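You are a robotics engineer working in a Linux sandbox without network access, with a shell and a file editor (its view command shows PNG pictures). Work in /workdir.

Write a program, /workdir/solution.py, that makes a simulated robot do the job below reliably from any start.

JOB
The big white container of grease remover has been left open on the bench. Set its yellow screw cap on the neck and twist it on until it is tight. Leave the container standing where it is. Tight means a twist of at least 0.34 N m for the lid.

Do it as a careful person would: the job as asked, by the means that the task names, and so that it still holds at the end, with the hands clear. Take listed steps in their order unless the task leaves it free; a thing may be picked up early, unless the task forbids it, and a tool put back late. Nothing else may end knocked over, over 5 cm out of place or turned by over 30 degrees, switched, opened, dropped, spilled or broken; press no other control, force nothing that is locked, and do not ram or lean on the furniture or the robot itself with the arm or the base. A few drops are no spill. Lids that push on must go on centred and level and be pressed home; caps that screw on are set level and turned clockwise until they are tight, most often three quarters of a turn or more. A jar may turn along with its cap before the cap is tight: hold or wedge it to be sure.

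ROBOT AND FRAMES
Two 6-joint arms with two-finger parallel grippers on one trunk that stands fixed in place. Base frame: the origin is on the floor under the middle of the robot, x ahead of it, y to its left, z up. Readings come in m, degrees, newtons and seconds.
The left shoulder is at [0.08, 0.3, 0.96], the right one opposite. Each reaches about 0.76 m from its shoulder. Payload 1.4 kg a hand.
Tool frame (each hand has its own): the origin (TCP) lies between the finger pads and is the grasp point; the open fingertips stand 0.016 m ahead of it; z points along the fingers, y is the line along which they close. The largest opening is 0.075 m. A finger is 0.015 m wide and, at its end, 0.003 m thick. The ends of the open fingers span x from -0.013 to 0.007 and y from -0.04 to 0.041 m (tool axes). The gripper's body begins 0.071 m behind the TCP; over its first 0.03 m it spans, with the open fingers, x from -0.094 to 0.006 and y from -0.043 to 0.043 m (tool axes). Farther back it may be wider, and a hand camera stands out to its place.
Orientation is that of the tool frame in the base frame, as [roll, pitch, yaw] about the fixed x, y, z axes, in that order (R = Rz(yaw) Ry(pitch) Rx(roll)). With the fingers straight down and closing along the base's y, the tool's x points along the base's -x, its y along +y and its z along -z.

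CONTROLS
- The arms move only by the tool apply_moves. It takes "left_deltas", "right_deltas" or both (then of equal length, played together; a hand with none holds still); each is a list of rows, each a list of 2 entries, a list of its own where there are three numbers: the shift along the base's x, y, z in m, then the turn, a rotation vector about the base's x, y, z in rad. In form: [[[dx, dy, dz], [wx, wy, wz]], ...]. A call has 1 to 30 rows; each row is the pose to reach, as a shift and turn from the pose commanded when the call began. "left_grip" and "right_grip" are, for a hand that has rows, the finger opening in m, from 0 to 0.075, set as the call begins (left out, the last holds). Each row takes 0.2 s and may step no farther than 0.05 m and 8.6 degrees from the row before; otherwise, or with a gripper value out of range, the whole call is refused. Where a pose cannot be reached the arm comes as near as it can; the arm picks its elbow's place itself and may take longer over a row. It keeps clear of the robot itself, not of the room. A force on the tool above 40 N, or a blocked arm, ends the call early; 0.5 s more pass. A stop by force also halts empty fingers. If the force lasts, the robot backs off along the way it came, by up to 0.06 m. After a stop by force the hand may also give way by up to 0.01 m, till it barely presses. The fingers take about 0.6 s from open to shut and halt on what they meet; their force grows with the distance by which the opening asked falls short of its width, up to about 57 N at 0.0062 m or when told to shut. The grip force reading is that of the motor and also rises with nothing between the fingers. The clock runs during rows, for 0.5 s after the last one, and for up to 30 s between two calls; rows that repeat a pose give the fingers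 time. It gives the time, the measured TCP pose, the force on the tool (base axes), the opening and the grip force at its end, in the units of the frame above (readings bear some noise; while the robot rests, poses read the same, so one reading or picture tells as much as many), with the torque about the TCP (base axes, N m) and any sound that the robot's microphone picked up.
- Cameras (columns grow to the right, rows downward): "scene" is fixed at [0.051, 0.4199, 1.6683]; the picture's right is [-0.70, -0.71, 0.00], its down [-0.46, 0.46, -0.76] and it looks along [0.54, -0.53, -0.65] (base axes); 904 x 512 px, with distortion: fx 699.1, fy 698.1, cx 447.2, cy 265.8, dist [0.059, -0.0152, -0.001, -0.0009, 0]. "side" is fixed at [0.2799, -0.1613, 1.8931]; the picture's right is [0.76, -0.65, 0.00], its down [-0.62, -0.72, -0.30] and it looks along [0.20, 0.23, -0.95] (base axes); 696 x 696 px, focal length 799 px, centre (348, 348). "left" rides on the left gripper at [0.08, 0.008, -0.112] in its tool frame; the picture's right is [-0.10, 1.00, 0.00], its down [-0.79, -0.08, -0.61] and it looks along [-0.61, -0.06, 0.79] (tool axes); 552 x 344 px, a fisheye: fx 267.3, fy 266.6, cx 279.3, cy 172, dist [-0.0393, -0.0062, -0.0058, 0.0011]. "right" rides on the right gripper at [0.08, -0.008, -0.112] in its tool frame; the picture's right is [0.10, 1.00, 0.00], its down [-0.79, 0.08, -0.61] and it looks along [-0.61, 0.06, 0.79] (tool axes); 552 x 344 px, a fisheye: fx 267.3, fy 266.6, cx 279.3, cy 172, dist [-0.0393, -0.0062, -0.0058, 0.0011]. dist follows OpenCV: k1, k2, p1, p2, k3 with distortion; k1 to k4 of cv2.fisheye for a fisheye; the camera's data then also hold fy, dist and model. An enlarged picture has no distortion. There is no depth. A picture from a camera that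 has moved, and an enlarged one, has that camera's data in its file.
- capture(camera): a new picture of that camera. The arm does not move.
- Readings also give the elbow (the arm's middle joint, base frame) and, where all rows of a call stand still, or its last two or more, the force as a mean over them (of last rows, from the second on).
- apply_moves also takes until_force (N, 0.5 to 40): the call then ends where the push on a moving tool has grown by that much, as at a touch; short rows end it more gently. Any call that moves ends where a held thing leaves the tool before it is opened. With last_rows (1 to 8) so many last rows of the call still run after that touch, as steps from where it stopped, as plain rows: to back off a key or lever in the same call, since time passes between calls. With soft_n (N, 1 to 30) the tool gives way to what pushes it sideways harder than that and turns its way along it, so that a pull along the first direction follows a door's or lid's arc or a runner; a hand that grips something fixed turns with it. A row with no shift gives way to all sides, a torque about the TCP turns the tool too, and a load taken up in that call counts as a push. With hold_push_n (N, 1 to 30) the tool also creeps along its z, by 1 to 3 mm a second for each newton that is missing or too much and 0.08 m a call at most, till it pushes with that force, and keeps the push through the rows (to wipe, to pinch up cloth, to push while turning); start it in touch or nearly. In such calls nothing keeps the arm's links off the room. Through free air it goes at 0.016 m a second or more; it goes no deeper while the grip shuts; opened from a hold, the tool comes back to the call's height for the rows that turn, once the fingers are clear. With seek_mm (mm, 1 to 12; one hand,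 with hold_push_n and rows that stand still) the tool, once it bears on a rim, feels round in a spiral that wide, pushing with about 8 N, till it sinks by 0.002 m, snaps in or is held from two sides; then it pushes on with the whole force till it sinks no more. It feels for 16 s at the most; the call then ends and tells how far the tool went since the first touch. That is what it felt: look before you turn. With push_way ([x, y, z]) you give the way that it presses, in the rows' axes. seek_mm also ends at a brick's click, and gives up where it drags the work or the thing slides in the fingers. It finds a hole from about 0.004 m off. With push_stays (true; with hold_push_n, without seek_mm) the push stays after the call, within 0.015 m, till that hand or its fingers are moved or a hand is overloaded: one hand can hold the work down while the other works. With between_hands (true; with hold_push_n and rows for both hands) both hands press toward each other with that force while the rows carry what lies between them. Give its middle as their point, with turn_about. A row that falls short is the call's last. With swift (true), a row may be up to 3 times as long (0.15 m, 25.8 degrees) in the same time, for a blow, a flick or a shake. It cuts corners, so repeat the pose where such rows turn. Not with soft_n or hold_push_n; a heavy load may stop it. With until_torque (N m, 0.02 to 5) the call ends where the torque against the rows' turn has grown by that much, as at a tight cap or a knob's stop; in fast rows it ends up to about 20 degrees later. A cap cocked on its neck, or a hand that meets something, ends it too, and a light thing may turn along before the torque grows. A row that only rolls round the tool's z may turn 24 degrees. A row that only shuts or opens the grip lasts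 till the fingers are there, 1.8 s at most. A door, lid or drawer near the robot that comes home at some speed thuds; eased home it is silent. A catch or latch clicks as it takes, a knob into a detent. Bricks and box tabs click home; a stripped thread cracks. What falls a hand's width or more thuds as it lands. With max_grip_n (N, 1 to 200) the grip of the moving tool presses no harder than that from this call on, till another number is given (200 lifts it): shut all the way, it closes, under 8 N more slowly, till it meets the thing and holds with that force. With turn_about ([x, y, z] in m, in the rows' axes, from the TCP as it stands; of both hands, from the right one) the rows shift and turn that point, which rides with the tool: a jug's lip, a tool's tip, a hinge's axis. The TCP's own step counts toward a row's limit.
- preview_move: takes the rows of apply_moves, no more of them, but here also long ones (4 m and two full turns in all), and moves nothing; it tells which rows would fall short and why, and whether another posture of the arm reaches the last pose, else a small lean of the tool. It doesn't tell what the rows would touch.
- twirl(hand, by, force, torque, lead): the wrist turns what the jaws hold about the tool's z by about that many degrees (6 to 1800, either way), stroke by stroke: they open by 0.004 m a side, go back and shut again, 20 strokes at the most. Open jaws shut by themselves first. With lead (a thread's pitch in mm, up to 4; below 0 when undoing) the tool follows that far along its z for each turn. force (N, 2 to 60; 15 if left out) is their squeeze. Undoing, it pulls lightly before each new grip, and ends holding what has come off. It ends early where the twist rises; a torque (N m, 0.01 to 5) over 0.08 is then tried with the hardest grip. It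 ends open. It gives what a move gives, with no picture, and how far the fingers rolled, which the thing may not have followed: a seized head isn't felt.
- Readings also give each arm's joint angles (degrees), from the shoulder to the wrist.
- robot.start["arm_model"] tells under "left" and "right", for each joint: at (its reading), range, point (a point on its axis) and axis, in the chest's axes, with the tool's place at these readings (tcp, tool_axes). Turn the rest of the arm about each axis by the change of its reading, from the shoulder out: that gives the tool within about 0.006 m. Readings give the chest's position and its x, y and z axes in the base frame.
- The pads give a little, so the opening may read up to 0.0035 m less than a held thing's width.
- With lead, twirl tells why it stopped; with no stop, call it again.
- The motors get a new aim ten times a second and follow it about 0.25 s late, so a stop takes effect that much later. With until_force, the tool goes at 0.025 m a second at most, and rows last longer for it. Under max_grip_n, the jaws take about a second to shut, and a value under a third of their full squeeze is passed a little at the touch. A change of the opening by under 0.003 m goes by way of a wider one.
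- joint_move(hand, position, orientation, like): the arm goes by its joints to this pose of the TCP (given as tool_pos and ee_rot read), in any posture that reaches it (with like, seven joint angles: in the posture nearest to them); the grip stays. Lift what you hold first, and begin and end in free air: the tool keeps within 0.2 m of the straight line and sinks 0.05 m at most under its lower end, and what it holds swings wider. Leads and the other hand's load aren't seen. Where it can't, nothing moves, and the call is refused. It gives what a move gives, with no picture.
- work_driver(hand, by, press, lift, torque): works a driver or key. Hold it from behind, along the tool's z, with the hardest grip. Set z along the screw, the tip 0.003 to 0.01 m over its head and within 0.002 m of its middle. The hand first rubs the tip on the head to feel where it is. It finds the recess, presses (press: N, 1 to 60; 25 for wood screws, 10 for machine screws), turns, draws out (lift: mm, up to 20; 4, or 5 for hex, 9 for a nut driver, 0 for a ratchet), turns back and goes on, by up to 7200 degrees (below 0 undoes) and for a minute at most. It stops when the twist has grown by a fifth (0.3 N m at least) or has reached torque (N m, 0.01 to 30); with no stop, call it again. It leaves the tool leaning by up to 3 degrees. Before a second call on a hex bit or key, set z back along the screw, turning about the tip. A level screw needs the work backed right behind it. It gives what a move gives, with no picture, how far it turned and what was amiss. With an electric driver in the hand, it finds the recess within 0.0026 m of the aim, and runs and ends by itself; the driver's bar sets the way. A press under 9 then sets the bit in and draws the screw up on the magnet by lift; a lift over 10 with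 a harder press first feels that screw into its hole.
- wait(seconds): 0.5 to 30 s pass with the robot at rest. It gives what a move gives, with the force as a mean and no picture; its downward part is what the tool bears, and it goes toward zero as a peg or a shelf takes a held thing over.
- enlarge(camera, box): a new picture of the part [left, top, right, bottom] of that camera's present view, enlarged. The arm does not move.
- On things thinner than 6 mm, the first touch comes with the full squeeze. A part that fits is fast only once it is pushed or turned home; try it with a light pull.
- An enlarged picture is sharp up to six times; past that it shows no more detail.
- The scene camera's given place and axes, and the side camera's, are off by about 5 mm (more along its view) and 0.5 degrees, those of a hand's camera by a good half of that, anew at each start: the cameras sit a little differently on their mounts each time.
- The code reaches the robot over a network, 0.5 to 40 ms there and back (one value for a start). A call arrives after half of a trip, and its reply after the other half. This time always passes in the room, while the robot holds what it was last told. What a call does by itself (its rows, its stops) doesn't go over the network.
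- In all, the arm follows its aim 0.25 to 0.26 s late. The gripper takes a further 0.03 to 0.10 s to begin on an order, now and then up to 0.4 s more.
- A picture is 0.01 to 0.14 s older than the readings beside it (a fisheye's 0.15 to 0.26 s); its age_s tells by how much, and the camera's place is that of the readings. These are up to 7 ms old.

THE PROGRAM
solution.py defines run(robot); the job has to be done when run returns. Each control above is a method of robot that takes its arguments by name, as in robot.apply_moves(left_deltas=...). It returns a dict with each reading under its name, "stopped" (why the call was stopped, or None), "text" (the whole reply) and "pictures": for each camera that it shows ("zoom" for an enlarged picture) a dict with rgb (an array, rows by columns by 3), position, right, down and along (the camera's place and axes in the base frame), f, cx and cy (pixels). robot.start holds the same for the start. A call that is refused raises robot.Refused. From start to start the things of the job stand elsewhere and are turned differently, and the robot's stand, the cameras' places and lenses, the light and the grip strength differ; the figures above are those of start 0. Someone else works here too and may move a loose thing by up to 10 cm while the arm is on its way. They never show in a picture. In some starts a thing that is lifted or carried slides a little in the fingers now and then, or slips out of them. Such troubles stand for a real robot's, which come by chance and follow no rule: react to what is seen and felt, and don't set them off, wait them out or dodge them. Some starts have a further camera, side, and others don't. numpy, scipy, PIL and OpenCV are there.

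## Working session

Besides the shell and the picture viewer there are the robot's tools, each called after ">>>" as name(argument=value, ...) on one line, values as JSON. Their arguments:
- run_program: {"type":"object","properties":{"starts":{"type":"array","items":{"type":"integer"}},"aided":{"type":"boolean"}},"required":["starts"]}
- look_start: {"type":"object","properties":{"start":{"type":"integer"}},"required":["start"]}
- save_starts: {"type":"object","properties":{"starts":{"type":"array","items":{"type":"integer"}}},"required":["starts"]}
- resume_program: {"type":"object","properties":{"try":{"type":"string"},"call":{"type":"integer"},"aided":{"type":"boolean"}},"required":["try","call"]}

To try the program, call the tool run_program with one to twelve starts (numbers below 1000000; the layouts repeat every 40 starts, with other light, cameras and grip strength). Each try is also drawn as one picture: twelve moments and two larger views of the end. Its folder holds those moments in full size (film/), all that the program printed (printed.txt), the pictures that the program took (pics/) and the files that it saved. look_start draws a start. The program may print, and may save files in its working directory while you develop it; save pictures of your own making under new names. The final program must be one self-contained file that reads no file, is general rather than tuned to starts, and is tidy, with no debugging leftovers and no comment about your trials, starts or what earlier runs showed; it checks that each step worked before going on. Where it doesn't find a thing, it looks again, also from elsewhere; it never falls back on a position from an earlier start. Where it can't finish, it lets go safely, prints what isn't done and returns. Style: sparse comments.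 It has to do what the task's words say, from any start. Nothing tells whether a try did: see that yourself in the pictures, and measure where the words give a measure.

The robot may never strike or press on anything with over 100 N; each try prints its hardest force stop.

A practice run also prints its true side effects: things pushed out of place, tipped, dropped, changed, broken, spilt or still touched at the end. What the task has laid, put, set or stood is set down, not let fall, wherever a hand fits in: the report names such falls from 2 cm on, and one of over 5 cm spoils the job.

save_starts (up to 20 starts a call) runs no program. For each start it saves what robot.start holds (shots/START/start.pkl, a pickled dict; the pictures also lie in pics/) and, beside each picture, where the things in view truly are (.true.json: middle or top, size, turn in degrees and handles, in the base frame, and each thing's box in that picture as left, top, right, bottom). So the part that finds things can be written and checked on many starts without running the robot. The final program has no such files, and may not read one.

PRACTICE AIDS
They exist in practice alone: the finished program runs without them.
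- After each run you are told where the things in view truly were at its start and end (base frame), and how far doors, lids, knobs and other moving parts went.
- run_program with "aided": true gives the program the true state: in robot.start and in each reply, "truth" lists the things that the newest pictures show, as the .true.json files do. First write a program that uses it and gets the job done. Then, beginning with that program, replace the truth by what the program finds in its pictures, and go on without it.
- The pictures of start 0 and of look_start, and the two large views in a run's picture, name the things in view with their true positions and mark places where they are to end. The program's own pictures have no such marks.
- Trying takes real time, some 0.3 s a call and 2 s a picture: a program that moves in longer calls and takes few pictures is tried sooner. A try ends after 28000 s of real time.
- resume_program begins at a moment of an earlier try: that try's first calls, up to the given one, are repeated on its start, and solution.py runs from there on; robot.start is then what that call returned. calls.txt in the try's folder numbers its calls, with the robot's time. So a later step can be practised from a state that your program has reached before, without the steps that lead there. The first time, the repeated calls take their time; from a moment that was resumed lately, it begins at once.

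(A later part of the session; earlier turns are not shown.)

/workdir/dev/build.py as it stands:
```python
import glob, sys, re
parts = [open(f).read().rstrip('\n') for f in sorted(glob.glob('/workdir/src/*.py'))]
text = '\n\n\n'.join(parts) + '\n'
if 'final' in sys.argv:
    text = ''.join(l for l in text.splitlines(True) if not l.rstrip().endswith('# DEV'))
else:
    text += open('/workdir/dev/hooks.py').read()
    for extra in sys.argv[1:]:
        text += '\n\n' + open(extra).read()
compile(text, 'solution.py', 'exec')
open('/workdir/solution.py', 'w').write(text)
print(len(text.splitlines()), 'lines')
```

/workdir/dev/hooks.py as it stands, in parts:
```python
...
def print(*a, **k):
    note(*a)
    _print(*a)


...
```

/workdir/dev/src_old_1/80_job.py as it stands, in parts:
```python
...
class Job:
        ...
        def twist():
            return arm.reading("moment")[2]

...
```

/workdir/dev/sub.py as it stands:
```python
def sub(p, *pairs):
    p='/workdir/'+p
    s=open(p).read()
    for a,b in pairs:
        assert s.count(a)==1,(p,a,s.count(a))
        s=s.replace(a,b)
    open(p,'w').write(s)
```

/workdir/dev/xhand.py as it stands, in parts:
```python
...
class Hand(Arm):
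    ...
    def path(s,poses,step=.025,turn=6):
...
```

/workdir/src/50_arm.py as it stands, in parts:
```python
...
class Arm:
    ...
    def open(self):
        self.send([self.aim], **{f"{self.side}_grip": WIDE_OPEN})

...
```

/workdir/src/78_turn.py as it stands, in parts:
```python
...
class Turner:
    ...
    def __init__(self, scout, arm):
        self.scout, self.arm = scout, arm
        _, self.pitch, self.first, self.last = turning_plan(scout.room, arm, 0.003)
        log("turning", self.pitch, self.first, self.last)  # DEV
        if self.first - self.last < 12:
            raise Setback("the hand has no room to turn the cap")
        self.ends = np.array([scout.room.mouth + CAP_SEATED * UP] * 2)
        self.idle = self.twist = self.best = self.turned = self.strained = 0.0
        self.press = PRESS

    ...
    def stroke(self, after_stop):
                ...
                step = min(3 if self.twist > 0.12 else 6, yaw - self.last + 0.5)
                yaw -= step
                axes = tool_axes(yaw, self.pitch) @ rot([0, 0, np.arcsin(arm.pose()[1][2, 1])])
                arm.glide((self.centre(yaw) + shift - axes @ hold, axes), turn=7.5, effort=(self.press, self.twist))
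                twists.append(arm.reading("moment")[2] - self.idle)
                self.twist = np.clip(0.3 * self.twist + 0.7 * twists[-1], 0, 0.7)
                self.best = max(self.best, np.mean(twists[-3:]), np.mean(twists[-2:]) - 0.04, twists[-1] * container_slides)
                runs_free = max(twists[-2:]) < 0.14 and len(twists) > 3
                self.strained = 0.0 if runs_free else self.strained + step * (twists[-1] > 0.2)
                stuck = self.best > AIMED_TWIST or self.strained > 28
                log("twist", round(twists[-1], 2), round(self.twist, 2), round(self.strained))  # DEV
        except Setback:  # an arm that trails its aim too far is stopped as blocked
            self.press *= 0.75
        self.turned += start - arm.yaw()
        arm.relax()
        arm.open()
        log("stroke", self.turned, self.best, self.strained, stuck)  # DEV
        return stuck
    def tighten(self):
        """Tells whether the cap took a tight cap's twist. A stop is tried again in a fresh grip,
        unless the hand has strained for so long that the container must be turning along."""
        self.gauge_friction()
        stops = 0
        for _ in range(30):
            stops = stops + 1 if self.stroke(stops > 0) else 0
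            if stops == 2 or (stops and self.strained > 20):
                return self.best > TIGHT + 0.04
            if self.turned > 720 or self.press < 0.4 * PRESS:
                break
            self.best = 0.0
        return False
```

```bash
cd /workdir && cp dev/final_b.py solution.py; python dev/ramp.py 047 | head -2; for s in 518340 478816; do echo == $s; grep -n "idle\|turning\|stroke" runs/047_start$s/log.txt; tac runs/047_start$s/log.txt | awk '/> stroke/{n++} n<3' | tac | cut -c1-150 | tail -75; done
```

```text
047_start478816 total 260 jug turn -5.0 shift [-2. -1.] tilt 0 | 237:-0.01 243:0.14 244:0.05 249:0.28 252:0.33 255:0.39 257:0.38 258:0.51 260:0.47
047_start518340 total 261 jug turn -10.0 shift [5. 3.] tilt 0 | 237:0.01 242:0.03 243:0.09 248:0.16 250:0.21 253:0.33 255:0.37 257:0.23 258:0.52 260:0.54 261:0.21 261:0.44
== 518340
78:  > turning 5 11.634939789240654 -48.365060210759346
91:  > idle [0.04 0.05 0.01 0.03 0.07 0.07 0.05]
123:  > stroke 60.347841264397175 0.07095238095238096 0.0 False
155:  > stroke 121.52987702062148 0.07428571428571429 0.0 False
187:  > stroke 182.15006100473 0.07761904761904763 0.0 False
220:  > stroke 242.85894189351933 0.07095238095238098 0.0 False
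244:  > stroke 266.3653091335433 0.4942857142857143 18.0 True
258:  > stroke 271.248052382129 0.4442857142857143 24.0 True
t254 l n4 [0.7217 0.0959 1.0882] [-50.4   4.8   1.4] F[14 -2  3] Mz-0.03 w75.0 lid rel[0 0 5] y20.0 t0 jug[0.719 0.082] y73.0 t0  
  > own left True 0.95 [0.7294 0.0784 1.0791] d [ 15.   -0.3 -21.4] tilt [0.3 0.8]
t258 l n13 [0.717  0.0828 1.0824] [9.5 6.  2.2] F[-9  5 -3] Mz-0.05 w75.0 lid rel[0 0 5] y20.0 t0 jug[0.719 0.082] y73.0 t0  
  > own left True 0.86 [0.72  0.081 1.078] d [ 12.9  -1.  -18.4] tilt [ 0.5 -0.9]
t261 l n5 [0.7251 0.0826 1.0645] [9.6 6.3 2.5] F[-10   4  -1] Mz0.01 w75.0 lid rel[0 0 5] y20.0 t0 jug[0.719 0.082] y73.0 t0  
t264 l n1 [0.7267 0.0846 1.0657] [9.7 5.9 2.4] F[-2  1  1] Mz0.05 w46.7 lid rel[0 0 5] y20.0 t0 jug[0.719 0.082] y73.0 t0  
t265 l n4 [0.7264 0.0855 1.0636] [9.6 6.2 2.8] F[ 1 -2  5] Mz0.01 w46.7 lid rel[0 0 5] y20.0 t0 jug[0.719 0.082] y73.0 t0  
t267 l n4 [0.726  0.0858 1.0631] [4.7 6.5 2.6] F[ 5 -3  5] Mz0.21 w46.7 lid rel[0 0 5] y15.0 t0 jug[0.719 0.082] y73.0 t0  
  > twist 0.16 0.14 0
t268 l n4 [0.7263 0.0864 1.0629] [2.  6.6 2.2] F[ 2 -3  5] Mz0.26 w46.8 lid rel[0 0 5] y12.0 t0 jug[0.719 0.083] y72.0 t0  
  > twist 0.21 0.19 3
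t269 l n4 [0.7264 0.0869 1.0626] [-1.2  6.7  1.9] F[ 6 -4  6] Mz0.38 w46.8 lid rel[-1 0 5] y9.0 t0 jug[0.72 0.083] y72.0 t0  
  > twist 0.33 0.29 6
t271 l n4 [0.7264 0.0868 1.0624] [-4.3  6.8  1.5] F[ 4 -3  5] Mz0.42 w46.8 lid rel[0 0 5] y6.0 t0 jug[0.72 0.083] y71.0 t0  
  > twist 0.37 0.35 9
t272 l n4 [0.7267 0.0852 1.0625] [-7.9  7.1  1.3] F[ 3 -2  2] Mz0.28 w46.8 lid rel[0 0 5] y3.0 t0 jug[0.721 0.084] y70.0 t0  
  > twist 0.23 0.27 12
t273 l n4 [0.728  0.0886 1.0624] [-9.9  7.   1. ] F[ 8 -4  6] Mz0.57 w46.9 lid rel[0 0 5] y1.0 t0 jug[0.722 0.084] y69.0 t0  
  > twist 0.52 0.45 15
t275 l n4 [0.7275 0.0865 1.062 ] [-13.8   7.1   0.7] F[ 4 -2  6] Mz0.59 w46.9 lid rel[0 0 5] y-3.0 t0 jug[0.722 0.084] y67.0 t0  
  > twist 0.54 0.52 18
t276 l n6 [0.7291 0.0892 1.0637] [-13.2   6.7   0.3] F[-7  1 -2] Mz0.37 w46.9 lid rel[0 0 5] y-3.0 t0 jug[0.722 0.084] y67.0 t0  
t277 l n1 [0.7281 0.0875 1.0617] [-13.2   6.9   0.4] F[-2  0 -1] Mz0.04 w74.9 lid rel[0 0 5] y-3.0 t0 jug[0.722 0.084] y67.0 t0  
  > stroke 266.3653091335433 0.4942857142857143 18.0 True
t280 l n11 [0.7232 0.0954 1.0882] [-50.5   5.2   1.4] F[-6  0  0] Mz0.01 w74.9 lid rel[0 0 5] y-3.0 t0 jug[0.722 0.084] y67.0 t0  
  > own left True 0.94 [0.7332 0.0812 1.0781] d [ 13.5   4.5 -24.1] tilt [0.5 0.7]
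t285 l n13 [0.717  0.0822 1.0821] [9.5 6.1 2.6] F[-7  4 -2] Mz-0.04 w74.9 lid rel[0 0 5] y-3.0 t0 jug[0.722 0.084] y67.0 t0  
  > own left True 0.9 [0.7238 0.0832 1.0777] d [ 17.2   0.9 -18.3] tilt [ 0.6 -0.8]
t288 l n5 [0.7287 0.0859 1.0647] [9.6 5.8 2.4] F[-5  2  0] Mz0.03 w74.9 lid rel[0 0 5] y-3.0 t0 jug[0.722 0.084] y67.0 t0  
t290 l n1 [0.7307 0.0873 1.0648] [9.4 5.8 2.1] F[ 0 -1  2] Mz-0.22 w46.9 lid rel[0 0 5] y-3.0 t0 jug[0.722 0.084] y67.0 t0  
t291 l n4 [0.7298 0.0871 1.0631] [9.4 6.2 2.3] F[ 1 -2  6] Mz-0.27 w46.9 lid rel[0 0 5] y-3.0 t0 jug[0.722 0.084] y68.0 t0  
t293 l n4 [0.7303 0.0858 1.0626] [6.6 6.4 2.1] F[-2  0  3] Mz0.26 w46.9 lid rel[0 0 5] y-5.0 t0 jug[0.723 0.085] y66.0 t0  
  > twist 0.21 0.3 21
t294 l n4 [0.7308 0.0883 1.0627] [4.5 6.5 1.9] F[ 4 -3  4] Mz0.49 w46.9 lid rel[0 0 5] y-7.0 t0 jug[0.724 0.085] y64.0 t0  
  > twist 0.44 0.4 24
t296 l n6 [0.7307 0.0875 1.0644] [4.5 6.3 1.4] F[-6  3 -3] Mz0.07 w47.0 lid rel[0 0 5] y-7.0 t0 jug[0.723 0.085] y64.0 t0  
t297 l n1 [0.7308 0.0878 1.0646] [4.5 6.1 1.4] F[-2  2 -2] Mz0.00 w75.0 lid rel[0 0 5] y-7.0 t0 jug[0.723 0.085] y64.0 t0  
  > stroke 271.248052382129 0.4442857142857143 24.0 True
t298 l n2 [0.731  0.088  1.0643] [4.5 6.  1.2] F[ 3 -1  1] Mz-0.01 w75.0 lid rel[0 0 5] y-7.0 t0 jug[0.723 0.085] y64.0 t0  
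t298 l n1 [0.731  0.088  1.0642] [4.5 6.  1.2] F[2 0 0] Mz-0.01 w75.0 lid rel[0 0 5] y-7.0 t0 jug[0.723 0.085] y64.0 t0  
t301 l n9 [0.6538 0.0768 1.0981] [4.7 6.  1.5] F[ 9 -5  2] Mz-0.07 w75.0 lid rel[0 0 5] y-7.0 t0 jug[0.723 0.085] y64.0 t0  
t305 l n20 [0.3961 0.2977 0.8864] [-1.4 91.9 -3.2] F[1 0 0] Mz-0.01 w75.0 lid rel[0 0 5] y-7.0 t0 jug[0.723 0.085] y64.0 t0  
  > held True [0.99 0.97 0.96] [5.9 3.6 4. ] tilt [-0.9 -1.1] 1.4 err 0.21 surprise [ 5.9  3.6 -3. ] 1.4 lid rel[0 0 5] y-7.0 t0 jug[0.723 0.085] y64.
t314 r n30 [ 0.5984 -0.2352  0.9387] [42.8 47.5 -5.5] F[11  0  1] Mz0.03 w0.0 lid rel[0 0 5] y-7.0 t0 jug[0.723 0.085] y64.0 t0  
t316 r n11 [ 0.4044 -0.3052  0.8837] [ 1.6 89.5 -0.9] F[3 1 1] Mz0.07 w0.0 lid rel[0 0 5] y-7.0 t0 jug[0.723 0.085] y64.0 t0  
t318 r n1 [ 0.4046 -0.3044  0.8835] [ 1.7 89.5 -0.8] F[1 1 1] Mz-0.02 w74.6 lid rel[0 0 5] y-7.0 t0 jug[0.723 0.085] y64.0 t0  
  > jug side 0.73 [0.7239 0.0834 1.071 ] 60 True
  > jug scene 0.68 [0.7227 0.0832 1.071 ] 66 True
  > survey 0.5300000000000002 [0.7239 0.0834 1.071 ] 60 True None ['side', 'scene']
Done: the cap is on the container, tightened to about 0.44 N m.
== 478816
73:  > turning 8 13.108031135028103 -46.8919688649719
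86:  > idle [0.08 0.02 0.07 0.11 0.07 0.09 0.08]
118:  > stroke 60.77217454833577 0.06238095238095238 0.0 False
150:  > stroke 121.62112617081567 0.06904761904761905 0.0 False
182:  > stroke 181.40400349560855 0.04238095238095238 0.0 False
214:  > stroke 242.21112770988236 0.05904761904761904 0.0 False
237:  > stroke 263.6179581269408 0.4490476190476191 21.0 True
t215 l n4 [0.6463 0.1311 1.0852] [-46.8   8.6  -3.1] F[ 7 -2  2] Mz0.06 w74.5 lid rel[0 0 5] y98.0 t0 jug[0.649 0.123] y-17.0 t0  
  > own left True 0.94 [0.6524 0.1175 1.0767] d [ 13.7  -0.6 -11.9] tilt [-0.1  0.1]
t220 l n13 [0.6451 0.1192 1.0866] [12.9  8.5 -1.8] F[-6  3 -2] Mz-0.06 w74.5 lid rel[0 0 5] y98.0 t0 jug[0.649 0.123] y-17.0 t0  
  > own left True 0.95 [0.6516 0.1208 1.0771] d [ 13.4  -0.7 -13.8] tilt [ 0.1 -0.2]
t223 l n5 [0.654  0.1209 1.0726] [13.2  9.  -1.9] F[-6  3 -2] Mz0.07 w74.5 lid rel[0 0 5] y98.0 t0 jug[0.649 0.123] y-17.0 t0  
t225 l n1 [0.6554 0.1239 1.0728] [14.   8.8 -1.7] F[-5  1  0] Mz-0.02 w46.4 lid rel[0 0 5] y97.0 t0 jug[0.649 0.123] y-17.0 t0  
t226 l n4 [0.655  0.1236 1.071 ] [13.9  9.1 -1.4] F[-5  2  4] Mz-0.04 w46.4 lid rel[0 0 5] y97.0 t0 jug[0.649 0.123] y-17.0 t0  
t228 l n4 [0.6551 0.1249 1.0709] [ 8.8  9.2 -1.4] F[ 4 -2  4] Mz0.12 w46.4 lid rel[0 0 5] y92.0 t0 jug[0.649 0.123] y-17.0 t0  
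  > twist 0.05 0.04 0
t229 l n4 [0.6551 0.1249 1.0705] [ 2.5  9.3 -1.4] F[ 3 -2  4] Mz0.09 w46.4 lid rel[0 0 5] y85.0 t0 jug[0.649 0.123] y-17.0 t0  
  > twist 0.02 0.02 0
t231 l n4 [0.6547 0.1246 1.0705] [-3.9  9.1 -1.5] F[10 -4  6] Mz0.12 w46.4 lid rel[0 0 5] y79.0 t0 jug[0.649 0.123] y-17.0 t0  
  > twist 0.05 0.04 0
t232 l n4 [0.6549 0.1247 1.0702] [-10.    9.2  -1.6] F[ 7 -2  5] Mz0.13 w46.4 lid rel[0 0 5] y73.0 t0 jug[0.649 0.123] y-17.0 t0  
  > twist 0.06 0.05 0
t233 l n4 [0.6549 0.1244 1.0698] [-15.8   9.3  -1.5] F[ 3 -1  4] Mz0.08 w46.4 lid rel[0 0 5] y67.0 t0 jug[0.649 0.123] y-17.0 t0  
  > twist 0.01 0.02 0
t235 l n4 [0.6543 0.1243 1.0699] [-21.8   9.3  -1.4] F[ 3 -2  2] Mz0.12 w46.4 lid rel[0 0 5] y61.0 t0 jug[0.648 0.123] y-18.0 t0  
  > twist 0.05 0.04 0
t236 l n4 [0.6544 0.124  1.0692] [-27.8   9.4  -1.4] F[-6  0  3] Mz0.13 w46.4 lid rel[0 0 5] y54.0 t0 jug[0.648 0.123] y-18.0 t0  
  > twist 0.06 0.05 0
t237 l n4 [0.6545 0.124  1.069 ] [-34.    9.4  -1.5] F[-8  0  2] Mz0.13 w46.4 lid rel[0 0 5] y48.0 t0 jug[0.648 0.123] y-18.0 t0  
  > twist 0.06 0.05 0
t239 l n4 [0.6542 0.1239 1.0695] [-39.7   9.1  -1.5] F[ 0 -1  4] Mz0.06 w46.4 lid rel[0 0 5] y42.0 t0 jug[0.648 0.123] y-18.0 t0  
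  > twist -0.01 0.01 0
t240 l n4 [0.6544 0.1239 1.0696] [-45.7   9.1  -1.7] F[-9 -1  2] Mz0.21 w46.4 lid rel[0 0 5] y36.0 t0 jug[0.648 0.123] y-18.0 t0  
  > twist 0.14 0.1 0
t241 l n4 [0.6544 0.1239 1.07  ] [-46.8   9.   -1.6] F[-3 -1  4] Mz0.12 w46.4 lid rel[0 0 5] y35.0 t0 jug[0.648 0.123] y-18.0 t0  
  > twist 0.05 0.06 0
t243 l n6 [0.6541 0.1224 1.0723] [-46.9   8.7  -1.4] F[ 9 -2  1] Mz0.02 w46.4 lid rel[0 0 5] y35.0 t0 jug[0.648 0.123] y-18.0 t0  
t244 l n1 [0.6547 0.1233 1.0718] [-46.9   8.7  -1.4] F[ 2  0 -1] Mz0.04 w75.1 lid rel[0 0 5] y35.0 t0 jug[0.648 0.123] y-18.0 t0  
  > stroke 242.21112770988236 0.05904761904761904 0.0 False
t246 l n4 [0.6458 0.1311 1.0836] [-47.    8.8  -3.1] F[ 2 -1 -1] Mz0.04 w75.1 lid rel[0 0 5] y35.0 t0 jug[0.648 0.123] y-18.0 t0  
  > own left True 0.98 [0.652  0.1171 1.0758] d [ 14.   -0.8 -11.3] tilt [-0.   0.1]
t250 l n14 [0.6453 0.1187 1.0858] [12.7  8.6 -1.7] F[-4  3 -2] Mz-0.06 w75.1 lid rel[0 0 5] y35.0 t0 jug[0.648 0.123] y-18.0 t0  
  > own left True 0.92 [0.6515 0.1208 1.0767] d [ 13.2  -0.2 -13.4] tilt [0.1 0. ]
t253 l n5 [0.6544 0.121  1.0754] [13.2  8.5 -2.2] F[-5  2 -1] Mz0.08 w75.1 lid rel[0 0 5] y35.0 t0 jug[0.648 0.123] y-18.0 t0  
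t255 l n2 [0.6532 0.1209 1.0734] [13.2  9.  -1.7] F[-1  1 -1] Mz0.02 w75.1 lid rel[0 0 5] y35.0 t0 jug[0.648 0.123] y-18.0 t0  
t258 l n1 [0.6524 0.1234 1.0723] [13.8  9.3 -1.4] F[-1  1  0] Mz-0.03 w46.4 lid rel[0 0 5] y35.0 t0 jug[0.648 0.123] y-18.0 t0  
t259 l n4 [0.6526 0.1233 1.0704] [13.7  9.6 -1.2] F[-4  2  3] Mz-0.08 w46.4 lid rel[0 0 5] y35.0 t0 jug[0.648 0.123] y-18.0 t0  
t261 l n4 [0.6526 0.1243 1.0704] [ 8.4  9.4 -1.8] F[ 6 -4  6] Mz0.35 w46.4 lid rel[0 0 5] y30.0 t0 jug[0.648 0.123] y-18.0 t0  
  > twist 0.28 0.21 6
t262 l n4 [0.6526 0.1242 1.0701] [ 5.   9.2 -1.9] F[ 5 -4  6] Mz0.40 w46.4 lid rel[0 0 5] y27.0 t0 jug[0.648 0.123] y-18.0 t0  
  > twist 0.33 0.29 9
t264 l n4 [0.652  0.1223 1.0699] [ 2.   9.1 -2.1] F[ 8 -4  6] Mz0.46 w46.4 lid rel[0 0 5] y24.0 t0 jug[0.648 0.123] y-18.0 t0  
  > twist 0.39 0.36 12
t265 l n4 [0.6519 0.1231 1.07  ] [-1.   9.2 -2.4] F[ 6 -2  5] Mz0.45 w46.4 lid rel[0 0 5] y21.0 t0 jug[0.648 0.123] y-19.0 t0  
  > twist 0.38 0.37 15
t266 l n4 [0.6522 0.1235 1.0694] [-3.9  9.1 -2.6] F[ 0 -1  4] Mz0.58 w46.4 lid rel[0 0 5] y19.0 t0 jug[0.648 0.122] y-20.0 t0  
  > twist 0.51 0.47 18
t268 l n4 [0.6509 0.122  1.0697] [-7.6  9.2 -2.6] F[ 5 -3  6] Mz0.54 w46.4 lid rel[0 0 5] y15.0 t0 jug[0.647 0.122] y-22.0 t0  
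  > twist 0.47 0.47 21
t269 l n6 [0.6511 0.1223 1.0712] [-7.4  8.9 -2.7] F[0 0 1] Mz0.02 w46.4 lid rel[0 0 5] y15.0 t0 jug[0.647 0.122] y-22.0 t0  
t270 l n1 [0.6509 0.1219 1.0705] [-7.6  9.1 -2.8] F[0 0 0] Mz-0.01 w75.1 lid rel[0 0 5] y15.0 t0 jug[0.647 0.122] y-22.0 t0  
  > stroke 263.6179581269408 0.4490476190476191 21.0 True
t271 l n2 [0.6509 0.1221 1.0707] [-7.5  9.1 -2.8] F[ 0  1 -2] Mz0.00 w75.1 lid rel[0 0 5] y15.0 t0 jug[0.647 0.122] y-22.0 t0  
t272 l n1 [0.651  0.1221 1.0706] [-7.5  9.1 -2.8] F[-1  0 -1] Mz-0.02 w75.1 lid rel[0 0 5] y15.0 t0 jug[0.647 0.122] y-22.0 t0  
t274 l n9 [0.5733 0.1313 1.1118] [-7.7  8.7 -2.6] F[ 4 -1  1] Mz-0.04 w75.1 lid rel[0 0 5] y15.0 t0 jug[0.647 0.122] y-22.0 t0  
t280 l n24 [0.3992 0.2979 0.8873] [ 2.3 91.  -1.4] F[0 0 2] Mz0.02 w75.1 lid rel[0 0 5] y15.0 t0 jug[0.647 0.122] y-22.0 t0  
  > held True [0.97 0.43 0.87] [-1.6 -1.4  3.9] tilt [-1.4 -0.3] 1.4 err 0.16 surprise [-1.6 -1.4 -3.1] 1.4 lid rel[0 0 5] y15.0 t0 jug[0.647 0.122] y
t287 r n27 [ 0.3978 -0.2986  0.886 ] [-2.7 89.6  1.1] F[4 0 1] Mz0.04 w0.0 lid rel[0 0 5] y15.0 t0 jug[0.647 0.122] y-22.0 t0  
t288 r n1 [ 0.397  -0.2993  0.885 ] [-2.8 89.8  1. ] F[0 0 1] Mz0.03 w75.1 lid rel[0 0 5] y15.0 t0 jug[0.647 0.122] y-22.0 t0  
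  > jug side 0.77 [0.6482 0.1195 1.071 ] 342 True
  > jug scene 0.62 [0.6465 0.1184 1.071 ] 336 True
  > survey 0.5320000000000003 [0.6482 0.1195 1.071 ] 342 True None ['side', 'scene']
Done: the cap is on the container, tightened to about 0.45 N m.
```

```bash
cd /workdir; cmp solution.py dev/final_b.py && echo final_b; tail -75 runs/046_start518340/calls.txt | awk '{printf "%s:%s:%s ", $1,$2,substr($4,1,4)} END{print ""}'; ls runs/046_start518340/pics | grep png | tail -24 | tr '\n' ' '; echo; tail -50 runs/046_start478816/calls.txt | awk '{printf "%s:%s:%s ", $1,$2,substr($4,1,4)} END{print ""}'; ls runs/046_start518340; python dev/ramp.py 031 032 033 035 042 043 044 | grep total | awk '{print $6}' | sort -n | uniq -c | tr '\n' ';'
```

```text
final_b
209:230.7:appl 210:231.7:wait 211:231.7:capt 212:231.9:enla 213:235.3:appl 214:236.3:wait 215:236.3:capt 216:236.5:enla 217:238.2:appl 218:239.2:wait 219:240.6:appl 220:241.9:appl 221:243.2:appl 222:244.7:appl 223:246.0:appl 224:247.3:appl 225:248.7:appl 226:250.0:appl 227:251.3:appl 228:252.7:appl 229:254.0:appl 230:255.4:appl 231:256.7:appl 232:258.5:appl 233:259.8:appl 234:261.4:appl 235:262.4:wait 236:262.4:capt 237:262.6:enla 238:266.1:appl 239:267.1:wait 240:267.1:capt 241:267.3:enla 242:269.0:appl 243:270.0:wait 244:271.6:appl 245:272.9:appl 246:274.3:appl 247:275.6:appl 248:277.0:appl 249:278.3:appl 250:279.7:appl 251:281.0:appl 252:282.3:appl 253:283.7:appl 254:285.4:appl 255:286.3:appl 256:288.7:appl 257:289.7:wait 258:289.7:capt 259:289.9:enla 260:293.2:appl 261:294.2:wait 262:294.2:capt 263:294.4:enla 264:296.1:appl 265:297.1:wait 266:298.8:appl 267:300.2:appl 268:301.5:appl 269:302.8:appl 270:304.2:appl 271:305.7:appl 272:307.1:appl 273:308.8:appl 274:309.7:appl 275:310.6:appl 276:311.4:appl 277:313.7:appl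 278:318.7:appl 279:325.2:appl 280:328.0:appl 281:329.1:appl 282:329.1:capt 283:329.1:capt 
160_left.png 161_zoom.png 184_left.png 185_zoom.png 188_left.png 189_zoom.png 214_left.png 215_zoom.png 218_left.png 219_zoom.png 241_left.png 242_zoom.png 246_left.png 247_zoom.png 269_left.png 270_zoom.png 273_left.png 274_zoom.png 292_left.png 293_zoom.png 297_left.png 298_zoom.png 319_side.png 320_scene.png 
207:237.5:appl 208:239.2:appl 209:240.2:appl 210:241.5:appl 211:242.5:wait 212:242.5:capt 213:242.7:enla 214:246.0:appl 215:247.0:wait 216:247.1:capt 217:247.3:enla 218:249.0:appl 219:250.0:wait 220:251.5:appl 221:252.9:appl 222:254.2:appl 223:255.6:appl 224:256.9:appl 225:258.2:appl 226:259.6:appl 227:261.3:appl 228:262.3:appl 229:265.0:appl 230:266.0:wait 231:266.1:capt 232:266.2:enla 233:269.5:appl 234:270.6:wait 235:270.6:capt 236:270.8:enla 237:272.4:appl 238:273.5:wait 239:275.0:appl 240:276.3:appl 241:277.7:appl 242:279.0:appl 243:280.5:appl 244:281.8:appl 245:283.1:appl 246:284.5:appl 247:286.2:appl 248:287.2:appl 249:288.1:appl 250:288.9:appl 251:291.2:appl 252:296.9:appl 253:302.8:appl 254:304.0:appl 255:304.0:capt 256:304.0:capt 
calls.txt
film
film.png
pics
printed.txt
solution.py
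      1 -27.0;      1 -23.0;      1 -20.0;      1 -18.0;      2 -16.0;      3 -15.0;      1 -14.0;      2 -13.0;      2 -12.0;      4 -11.0;      4 -10.0;     12 -9.0;      9 -8.0;      9 -7.0;      6 -6.0;      8 -5.0;      2 -4.0;      4 -3.0;
```

```bash
cd /workdir && python dev/ramp.py 031 032 033 035 037 042 043 044 047 | grep total | awk '$6<=-13' | cut -c1-260; echo; python dev/ramp.py 033 035 037 042 043 044 047 | grep total | awk '{print $3}' | sort -n | uniq -c | tr '\n' ';'; echo;  python dev/ramp.py 033 035 037 042 043 044 047 | tail -11
```

```text
031_start20 total 261 jug turn -16.0 shift [10.  4.] tilt 1 | 239:-0.01 244:0.12 247:0.21 249:0.23 252:0.29 254:0.29 256:0.46 259:0.59 259:0.18 259:0.20 261:0.54 261:0.55
031_start28 total 261 jug turn -20.0 shift [5. 1.] tilt 0 | 238:0.03 244:0.13 251:0.32 252:0.35 256:0.39 257:0.42 259:0.47 261:0.42 261:0.53 261:0.32 261:0.52 262:0.48
031_start4 total 261 jug turn -27.0 shift [10.  6.] tilt 1 | 237:-0.04 243:-0.01 247:0.14 250:0.39 253:0.19 255:0.47 258:0.42 259:0.47 261:0.34 261:0.43 261:0.49 261:0.50 261:0.17 261:0.48 261:0.65
032_start44 total 260 jug turn -23.0 shift [10. 14.] tilt 1 | 240:0.06 241:-0.09 246:0.14 249:0.08 251:0.19 253:0.38 255:0.43 257:0.44 258:0.44 259:0.54 260:0.07 260:0.48 261:0.37 261:0.49
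032_start68 total 262 jug turn -15.0 shift [-2.  2.] tilt 0 | 240:0.11 246:0.05 251:0.33 255:0.37 256:0.41 259:0.46 260:0.53 261:0.46 261:0.18 262:0.48 261:0.32 262:0.53
033_start1002 total 262 jug turn -13.0 shift [3. 4.] tilt 0 | 243:0.08 244:0.04 249:0.25 252:0.27 255:0.23 256:0.09 259:0.56 261:0.44 261:0.06 262:0.52 263:0.43 262:0.47
035_start108 total 262 jug turn -14.0 shift [-2.  0.] tilt 0 | 240:0.07 246:0.13 250:0.14 253:0.30 255:0.22 258:0.38 261:0.46 262:0.39 262:0.49 262:0.47 262:0.49 262:0.56
035_start116 total 262 jug turn -15.0 shift [1. 6.] tilt 0 | 241:0.04 247:0.19 250:0.23 253:0.34 254:0.24 257:0.34 260:0.48 261:0.54 261:0.36 262:0.37 262:0.17 262:0.50 262:0.37
035_start84 total 262 jug turn -16.0 shift [5. 7.] tilt 0 | 243:0.11 244:0.06 250:0.17 252:0.24 254:0.32 257:0.21 259:0.41 260:0.46 261:0.50 260:0.31 261:0.22 261:0.37 262:0.43
037_start12 total 261 jug turn -13.0 shift [0. 3.] tilt 0 | 240:0.06 245:0.16 246:0.13 249:0.19 252:0.26 254:0.32 257:0.40 259:0.45 260:0.45 260:0.51 261:0.50 261:0.40 261:0.47
042_start18 total 260 jug turn -13.0 shift [7. 7.] tilt 0 | 239:0.05 245:0.02 250:0.21 253:0.25 253:0.30 253:0.24 255:0.34 257:0.38 258:0.38 258:0.40 260:0.47
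042_start87 total 261 jug turn -18.0 shift [ -4. -11.] tilt 0 | 238:-0.01 239:0.03 245:0.10 250:0.26 253:0.14 254:0.36 257:0.45 259:0.41 260:0.42 260:0.48 261:0.48
044_start238 total 261 jug turn -15.0 shift [-4. -2.] tilt 0 | 239:0.03 246:0.11 246:0.15 249:0.09 255:0.41 256:0.37 258:0.42 260:0.50 260:0.42 260:0.48 261:0.45 261:0.54

      3 259;      7 260;     18 261;     27 262;      3 263;
047_start518340 total 261 jug turn -10.0 shift [5. 3.] tilt 0 | 237:0.01 242:0.03 243:0.09 248:0.16 250:0.21 253:0.33 255:0.37 257:0.23 258:0.52 260:0.54 261:0.21 261:0.44
224 44 225.3 0.035 0.033
228 43 230.1 0.035 0.042
232 28 233.5 0.04 0.035
236 43 237.2 0.021 0.048
240 42 241.9 0.056 0.052
244 38 245.4 0.117 0.054
248 61 249.5 0.22 0.063
252 83 253.5 0.325 0.067
256 89 257.5 0.42 0.077
260 54 260.9 0.482 0.086
```

```bash
cd /workdir && cat > dev/t42.py <<'E'
import sys,re,glob,numpy as np
runs=[]
for f in sorted(sum((glob.glob(f'/workdir/runs/{a}_start*/log.txt') for a in '031 032 033 035 037 042 043 044 047'.split()),[])):
    rel=None;tot=0;on=False;S=[[]];j0=None;prev=0
    for l in open(f):
        m=re.search(r'rel\[(-?\d+) (-?\d+) (-?\d+)\] y(-?\d+)\.0 t(\d+) jug\[(\S+) (\S+)\] y(-?\d+)\.0',l)
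        if m and l.startswith('t'):
            r=int(m[8])-int(m[4]); J=int(m[8])
            if int(m[3])>10: on=False;tot=0;S=[[]]
            elif not on: on=True;j0=J
            elif rel is not None: tot+=(r-rel+180)%360-180
            rel=r
        if l.startswith('  > twist'):
            a=l.split(); S[-1].append((3 if prev>.12 else 6,float(a[2]),tot,(j0-J+180)%360-180)); prev=float(a[3])
        if l.startswith('  > stroke'): S[-1].append(l.split()[-1]=='True'); S.append([])
    if len(S)>3 and tot>250: runs.append((f.split('/')[3],S[:-1]))
def sim(S,all_,lim,again):
    st=0;stops=0
    for s in S:
        tw=[0,0];best=0;stuck=False
        for k,(step,t,tot,j) in enumerate(s[:-1]):
            tw.append(t); best=max(best,np.mean(tw[-3:]),np.mean(tw[-2:])-.04, t if (stops and s[-1] and k==len(s)-2 and t>.44) else 0)
            st=0 if max(tw[-2:])<.14 and len(tw)>3 else st+step*(t>.2 or (all_ and st>0))
            stuck=best>.44 or st>lim
            if stuck: break
        stops=stops+1 if stuck else 0
        if stops==2 or (stops and st>again): return tot,j,best,1
    return tot,j,best,0
print(len(runs))
for rule in ((0,28,20),(1,28,20),(1,28,17),(1,31,17),(1,31,14),(1,31,0)):
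    R=np.array([sim(S,*rule) for _,S in runs])
    print(rule,'cap',np.percentile(R[:,0],[0,5,50]),'jug',np.percentile(R[:,1],[50,90,97,100]).round(),'best min',np.sort(R[:,2])[:4].round(2),'ended',R[:,3].mean().round(2))
E
python dev/t42.py
```

```text
81
(0, 28, 20) cap [258. 260. 262.] jug [ 8. 13. 17. 27.] best min [0.29 0.36 0.4  0.42] ended 0.95
(1, 28, 20) cap [258. 260. 262.] jug [ 8. 12. 17. 27.] best min [0.29 0.35 0.36 0.37] ended 0.95
(1, 28, 17) cap [258. 259. 261.] jug [ 6. 10. 13. 22.] best min [0.42 0.44 0.44 0.44] ended 0.98
(1, 31, 17) cap [258. 259. 261.] jug [ 6. 10. 13. 22.] best min [0.42 0.44 0.44 0.44] ended 0.96
(1, 31, 14) cap [258. 259. 261.] jug [ 5. 10. 13. 18.] best min [0.42 0.44 0.44 0.44] ended 0.99
(1, 31, 0) cap [257. 258. 260.] jug [ 4. 10. 13. 18.] best min [0.42 0.44 0.44 0.44] ended 0.99
```

```bash
cd /workdir && python - <<'E'
import sys; sys.path.insert(0,'dev')
from sub import sub
sub('src/78_turn.py',
('''        self.idle = self.twist = self.best = self.turned = self.strained = 0.0
''','''        self.idle = self.twist = self.best = self.turned = 0.0
        self.strained = 0.0  # degrees turned since the twist began to rise
'''),
('''self.strained + step * (twists[-1] > 0.2)''','''self.strained + step * (self.strained > 0 or twists[-1] > 0.2)'''),
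('''self.strained > 28''','''self.strained > 31'''),
('''(stops and self.strained > 20)''','''(stops and self.strained > 14)'''),
('''        """Tells whether the cap took a tight cap's twist. A stop is tried again in a fresh grip,
        unless the hand has strained for so long that the container must be turning along."""''',
'''        """Tells whether the cap took a tight cap's twist. A sudden stop is tried again in a fresh grip;
        after a long rise, more turning would only take the container along."""'''))
E
python dev/build.py final; cp solution.py dev/final_c.py; diff dev/final_b.py solution.py
```

```text
1623 lines
1274c1274,1275
<         self.idle = self.twist = self.best = self.turned = self.strained = 0.0
---
>         self.idle = self.twist = self.best = self.turned = 0.0
>         self.strained = 0.0  # degrees turned since the twist began to rise
1341,1342c1342,1343
<                 self.strained = 0.0 if runs_free else self.strained + step * (twists[-1] > 0.2)
<                 stuck = self.best > AIMED_TWIST or self.strained > 28
---
>                 self.strained = 0.0 if runs_free else self.strained + step * (self.strained > 0 or twists[-1] > 0.2)
>                 stuck = self.best > AIMED_TWIST or self.strained > 31
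1351,1352c1352,1353
<         """Tells whether the cap took a tight cap's twist. A stop is tried again in a fresh grip,
<         unless the hand has strained for so long that the container must be turning along."""
---
>         """Tells whether the cap took a tight cap's twist. A sudden stop is tried again in a fresh grip;
>         after a long rise, more turning would only take the container along."""
1357c1358
<             if stops == 2 or (stops and self.strained > 20):
---
>             if stops == 2 or (stops and self.strained > 14):
```

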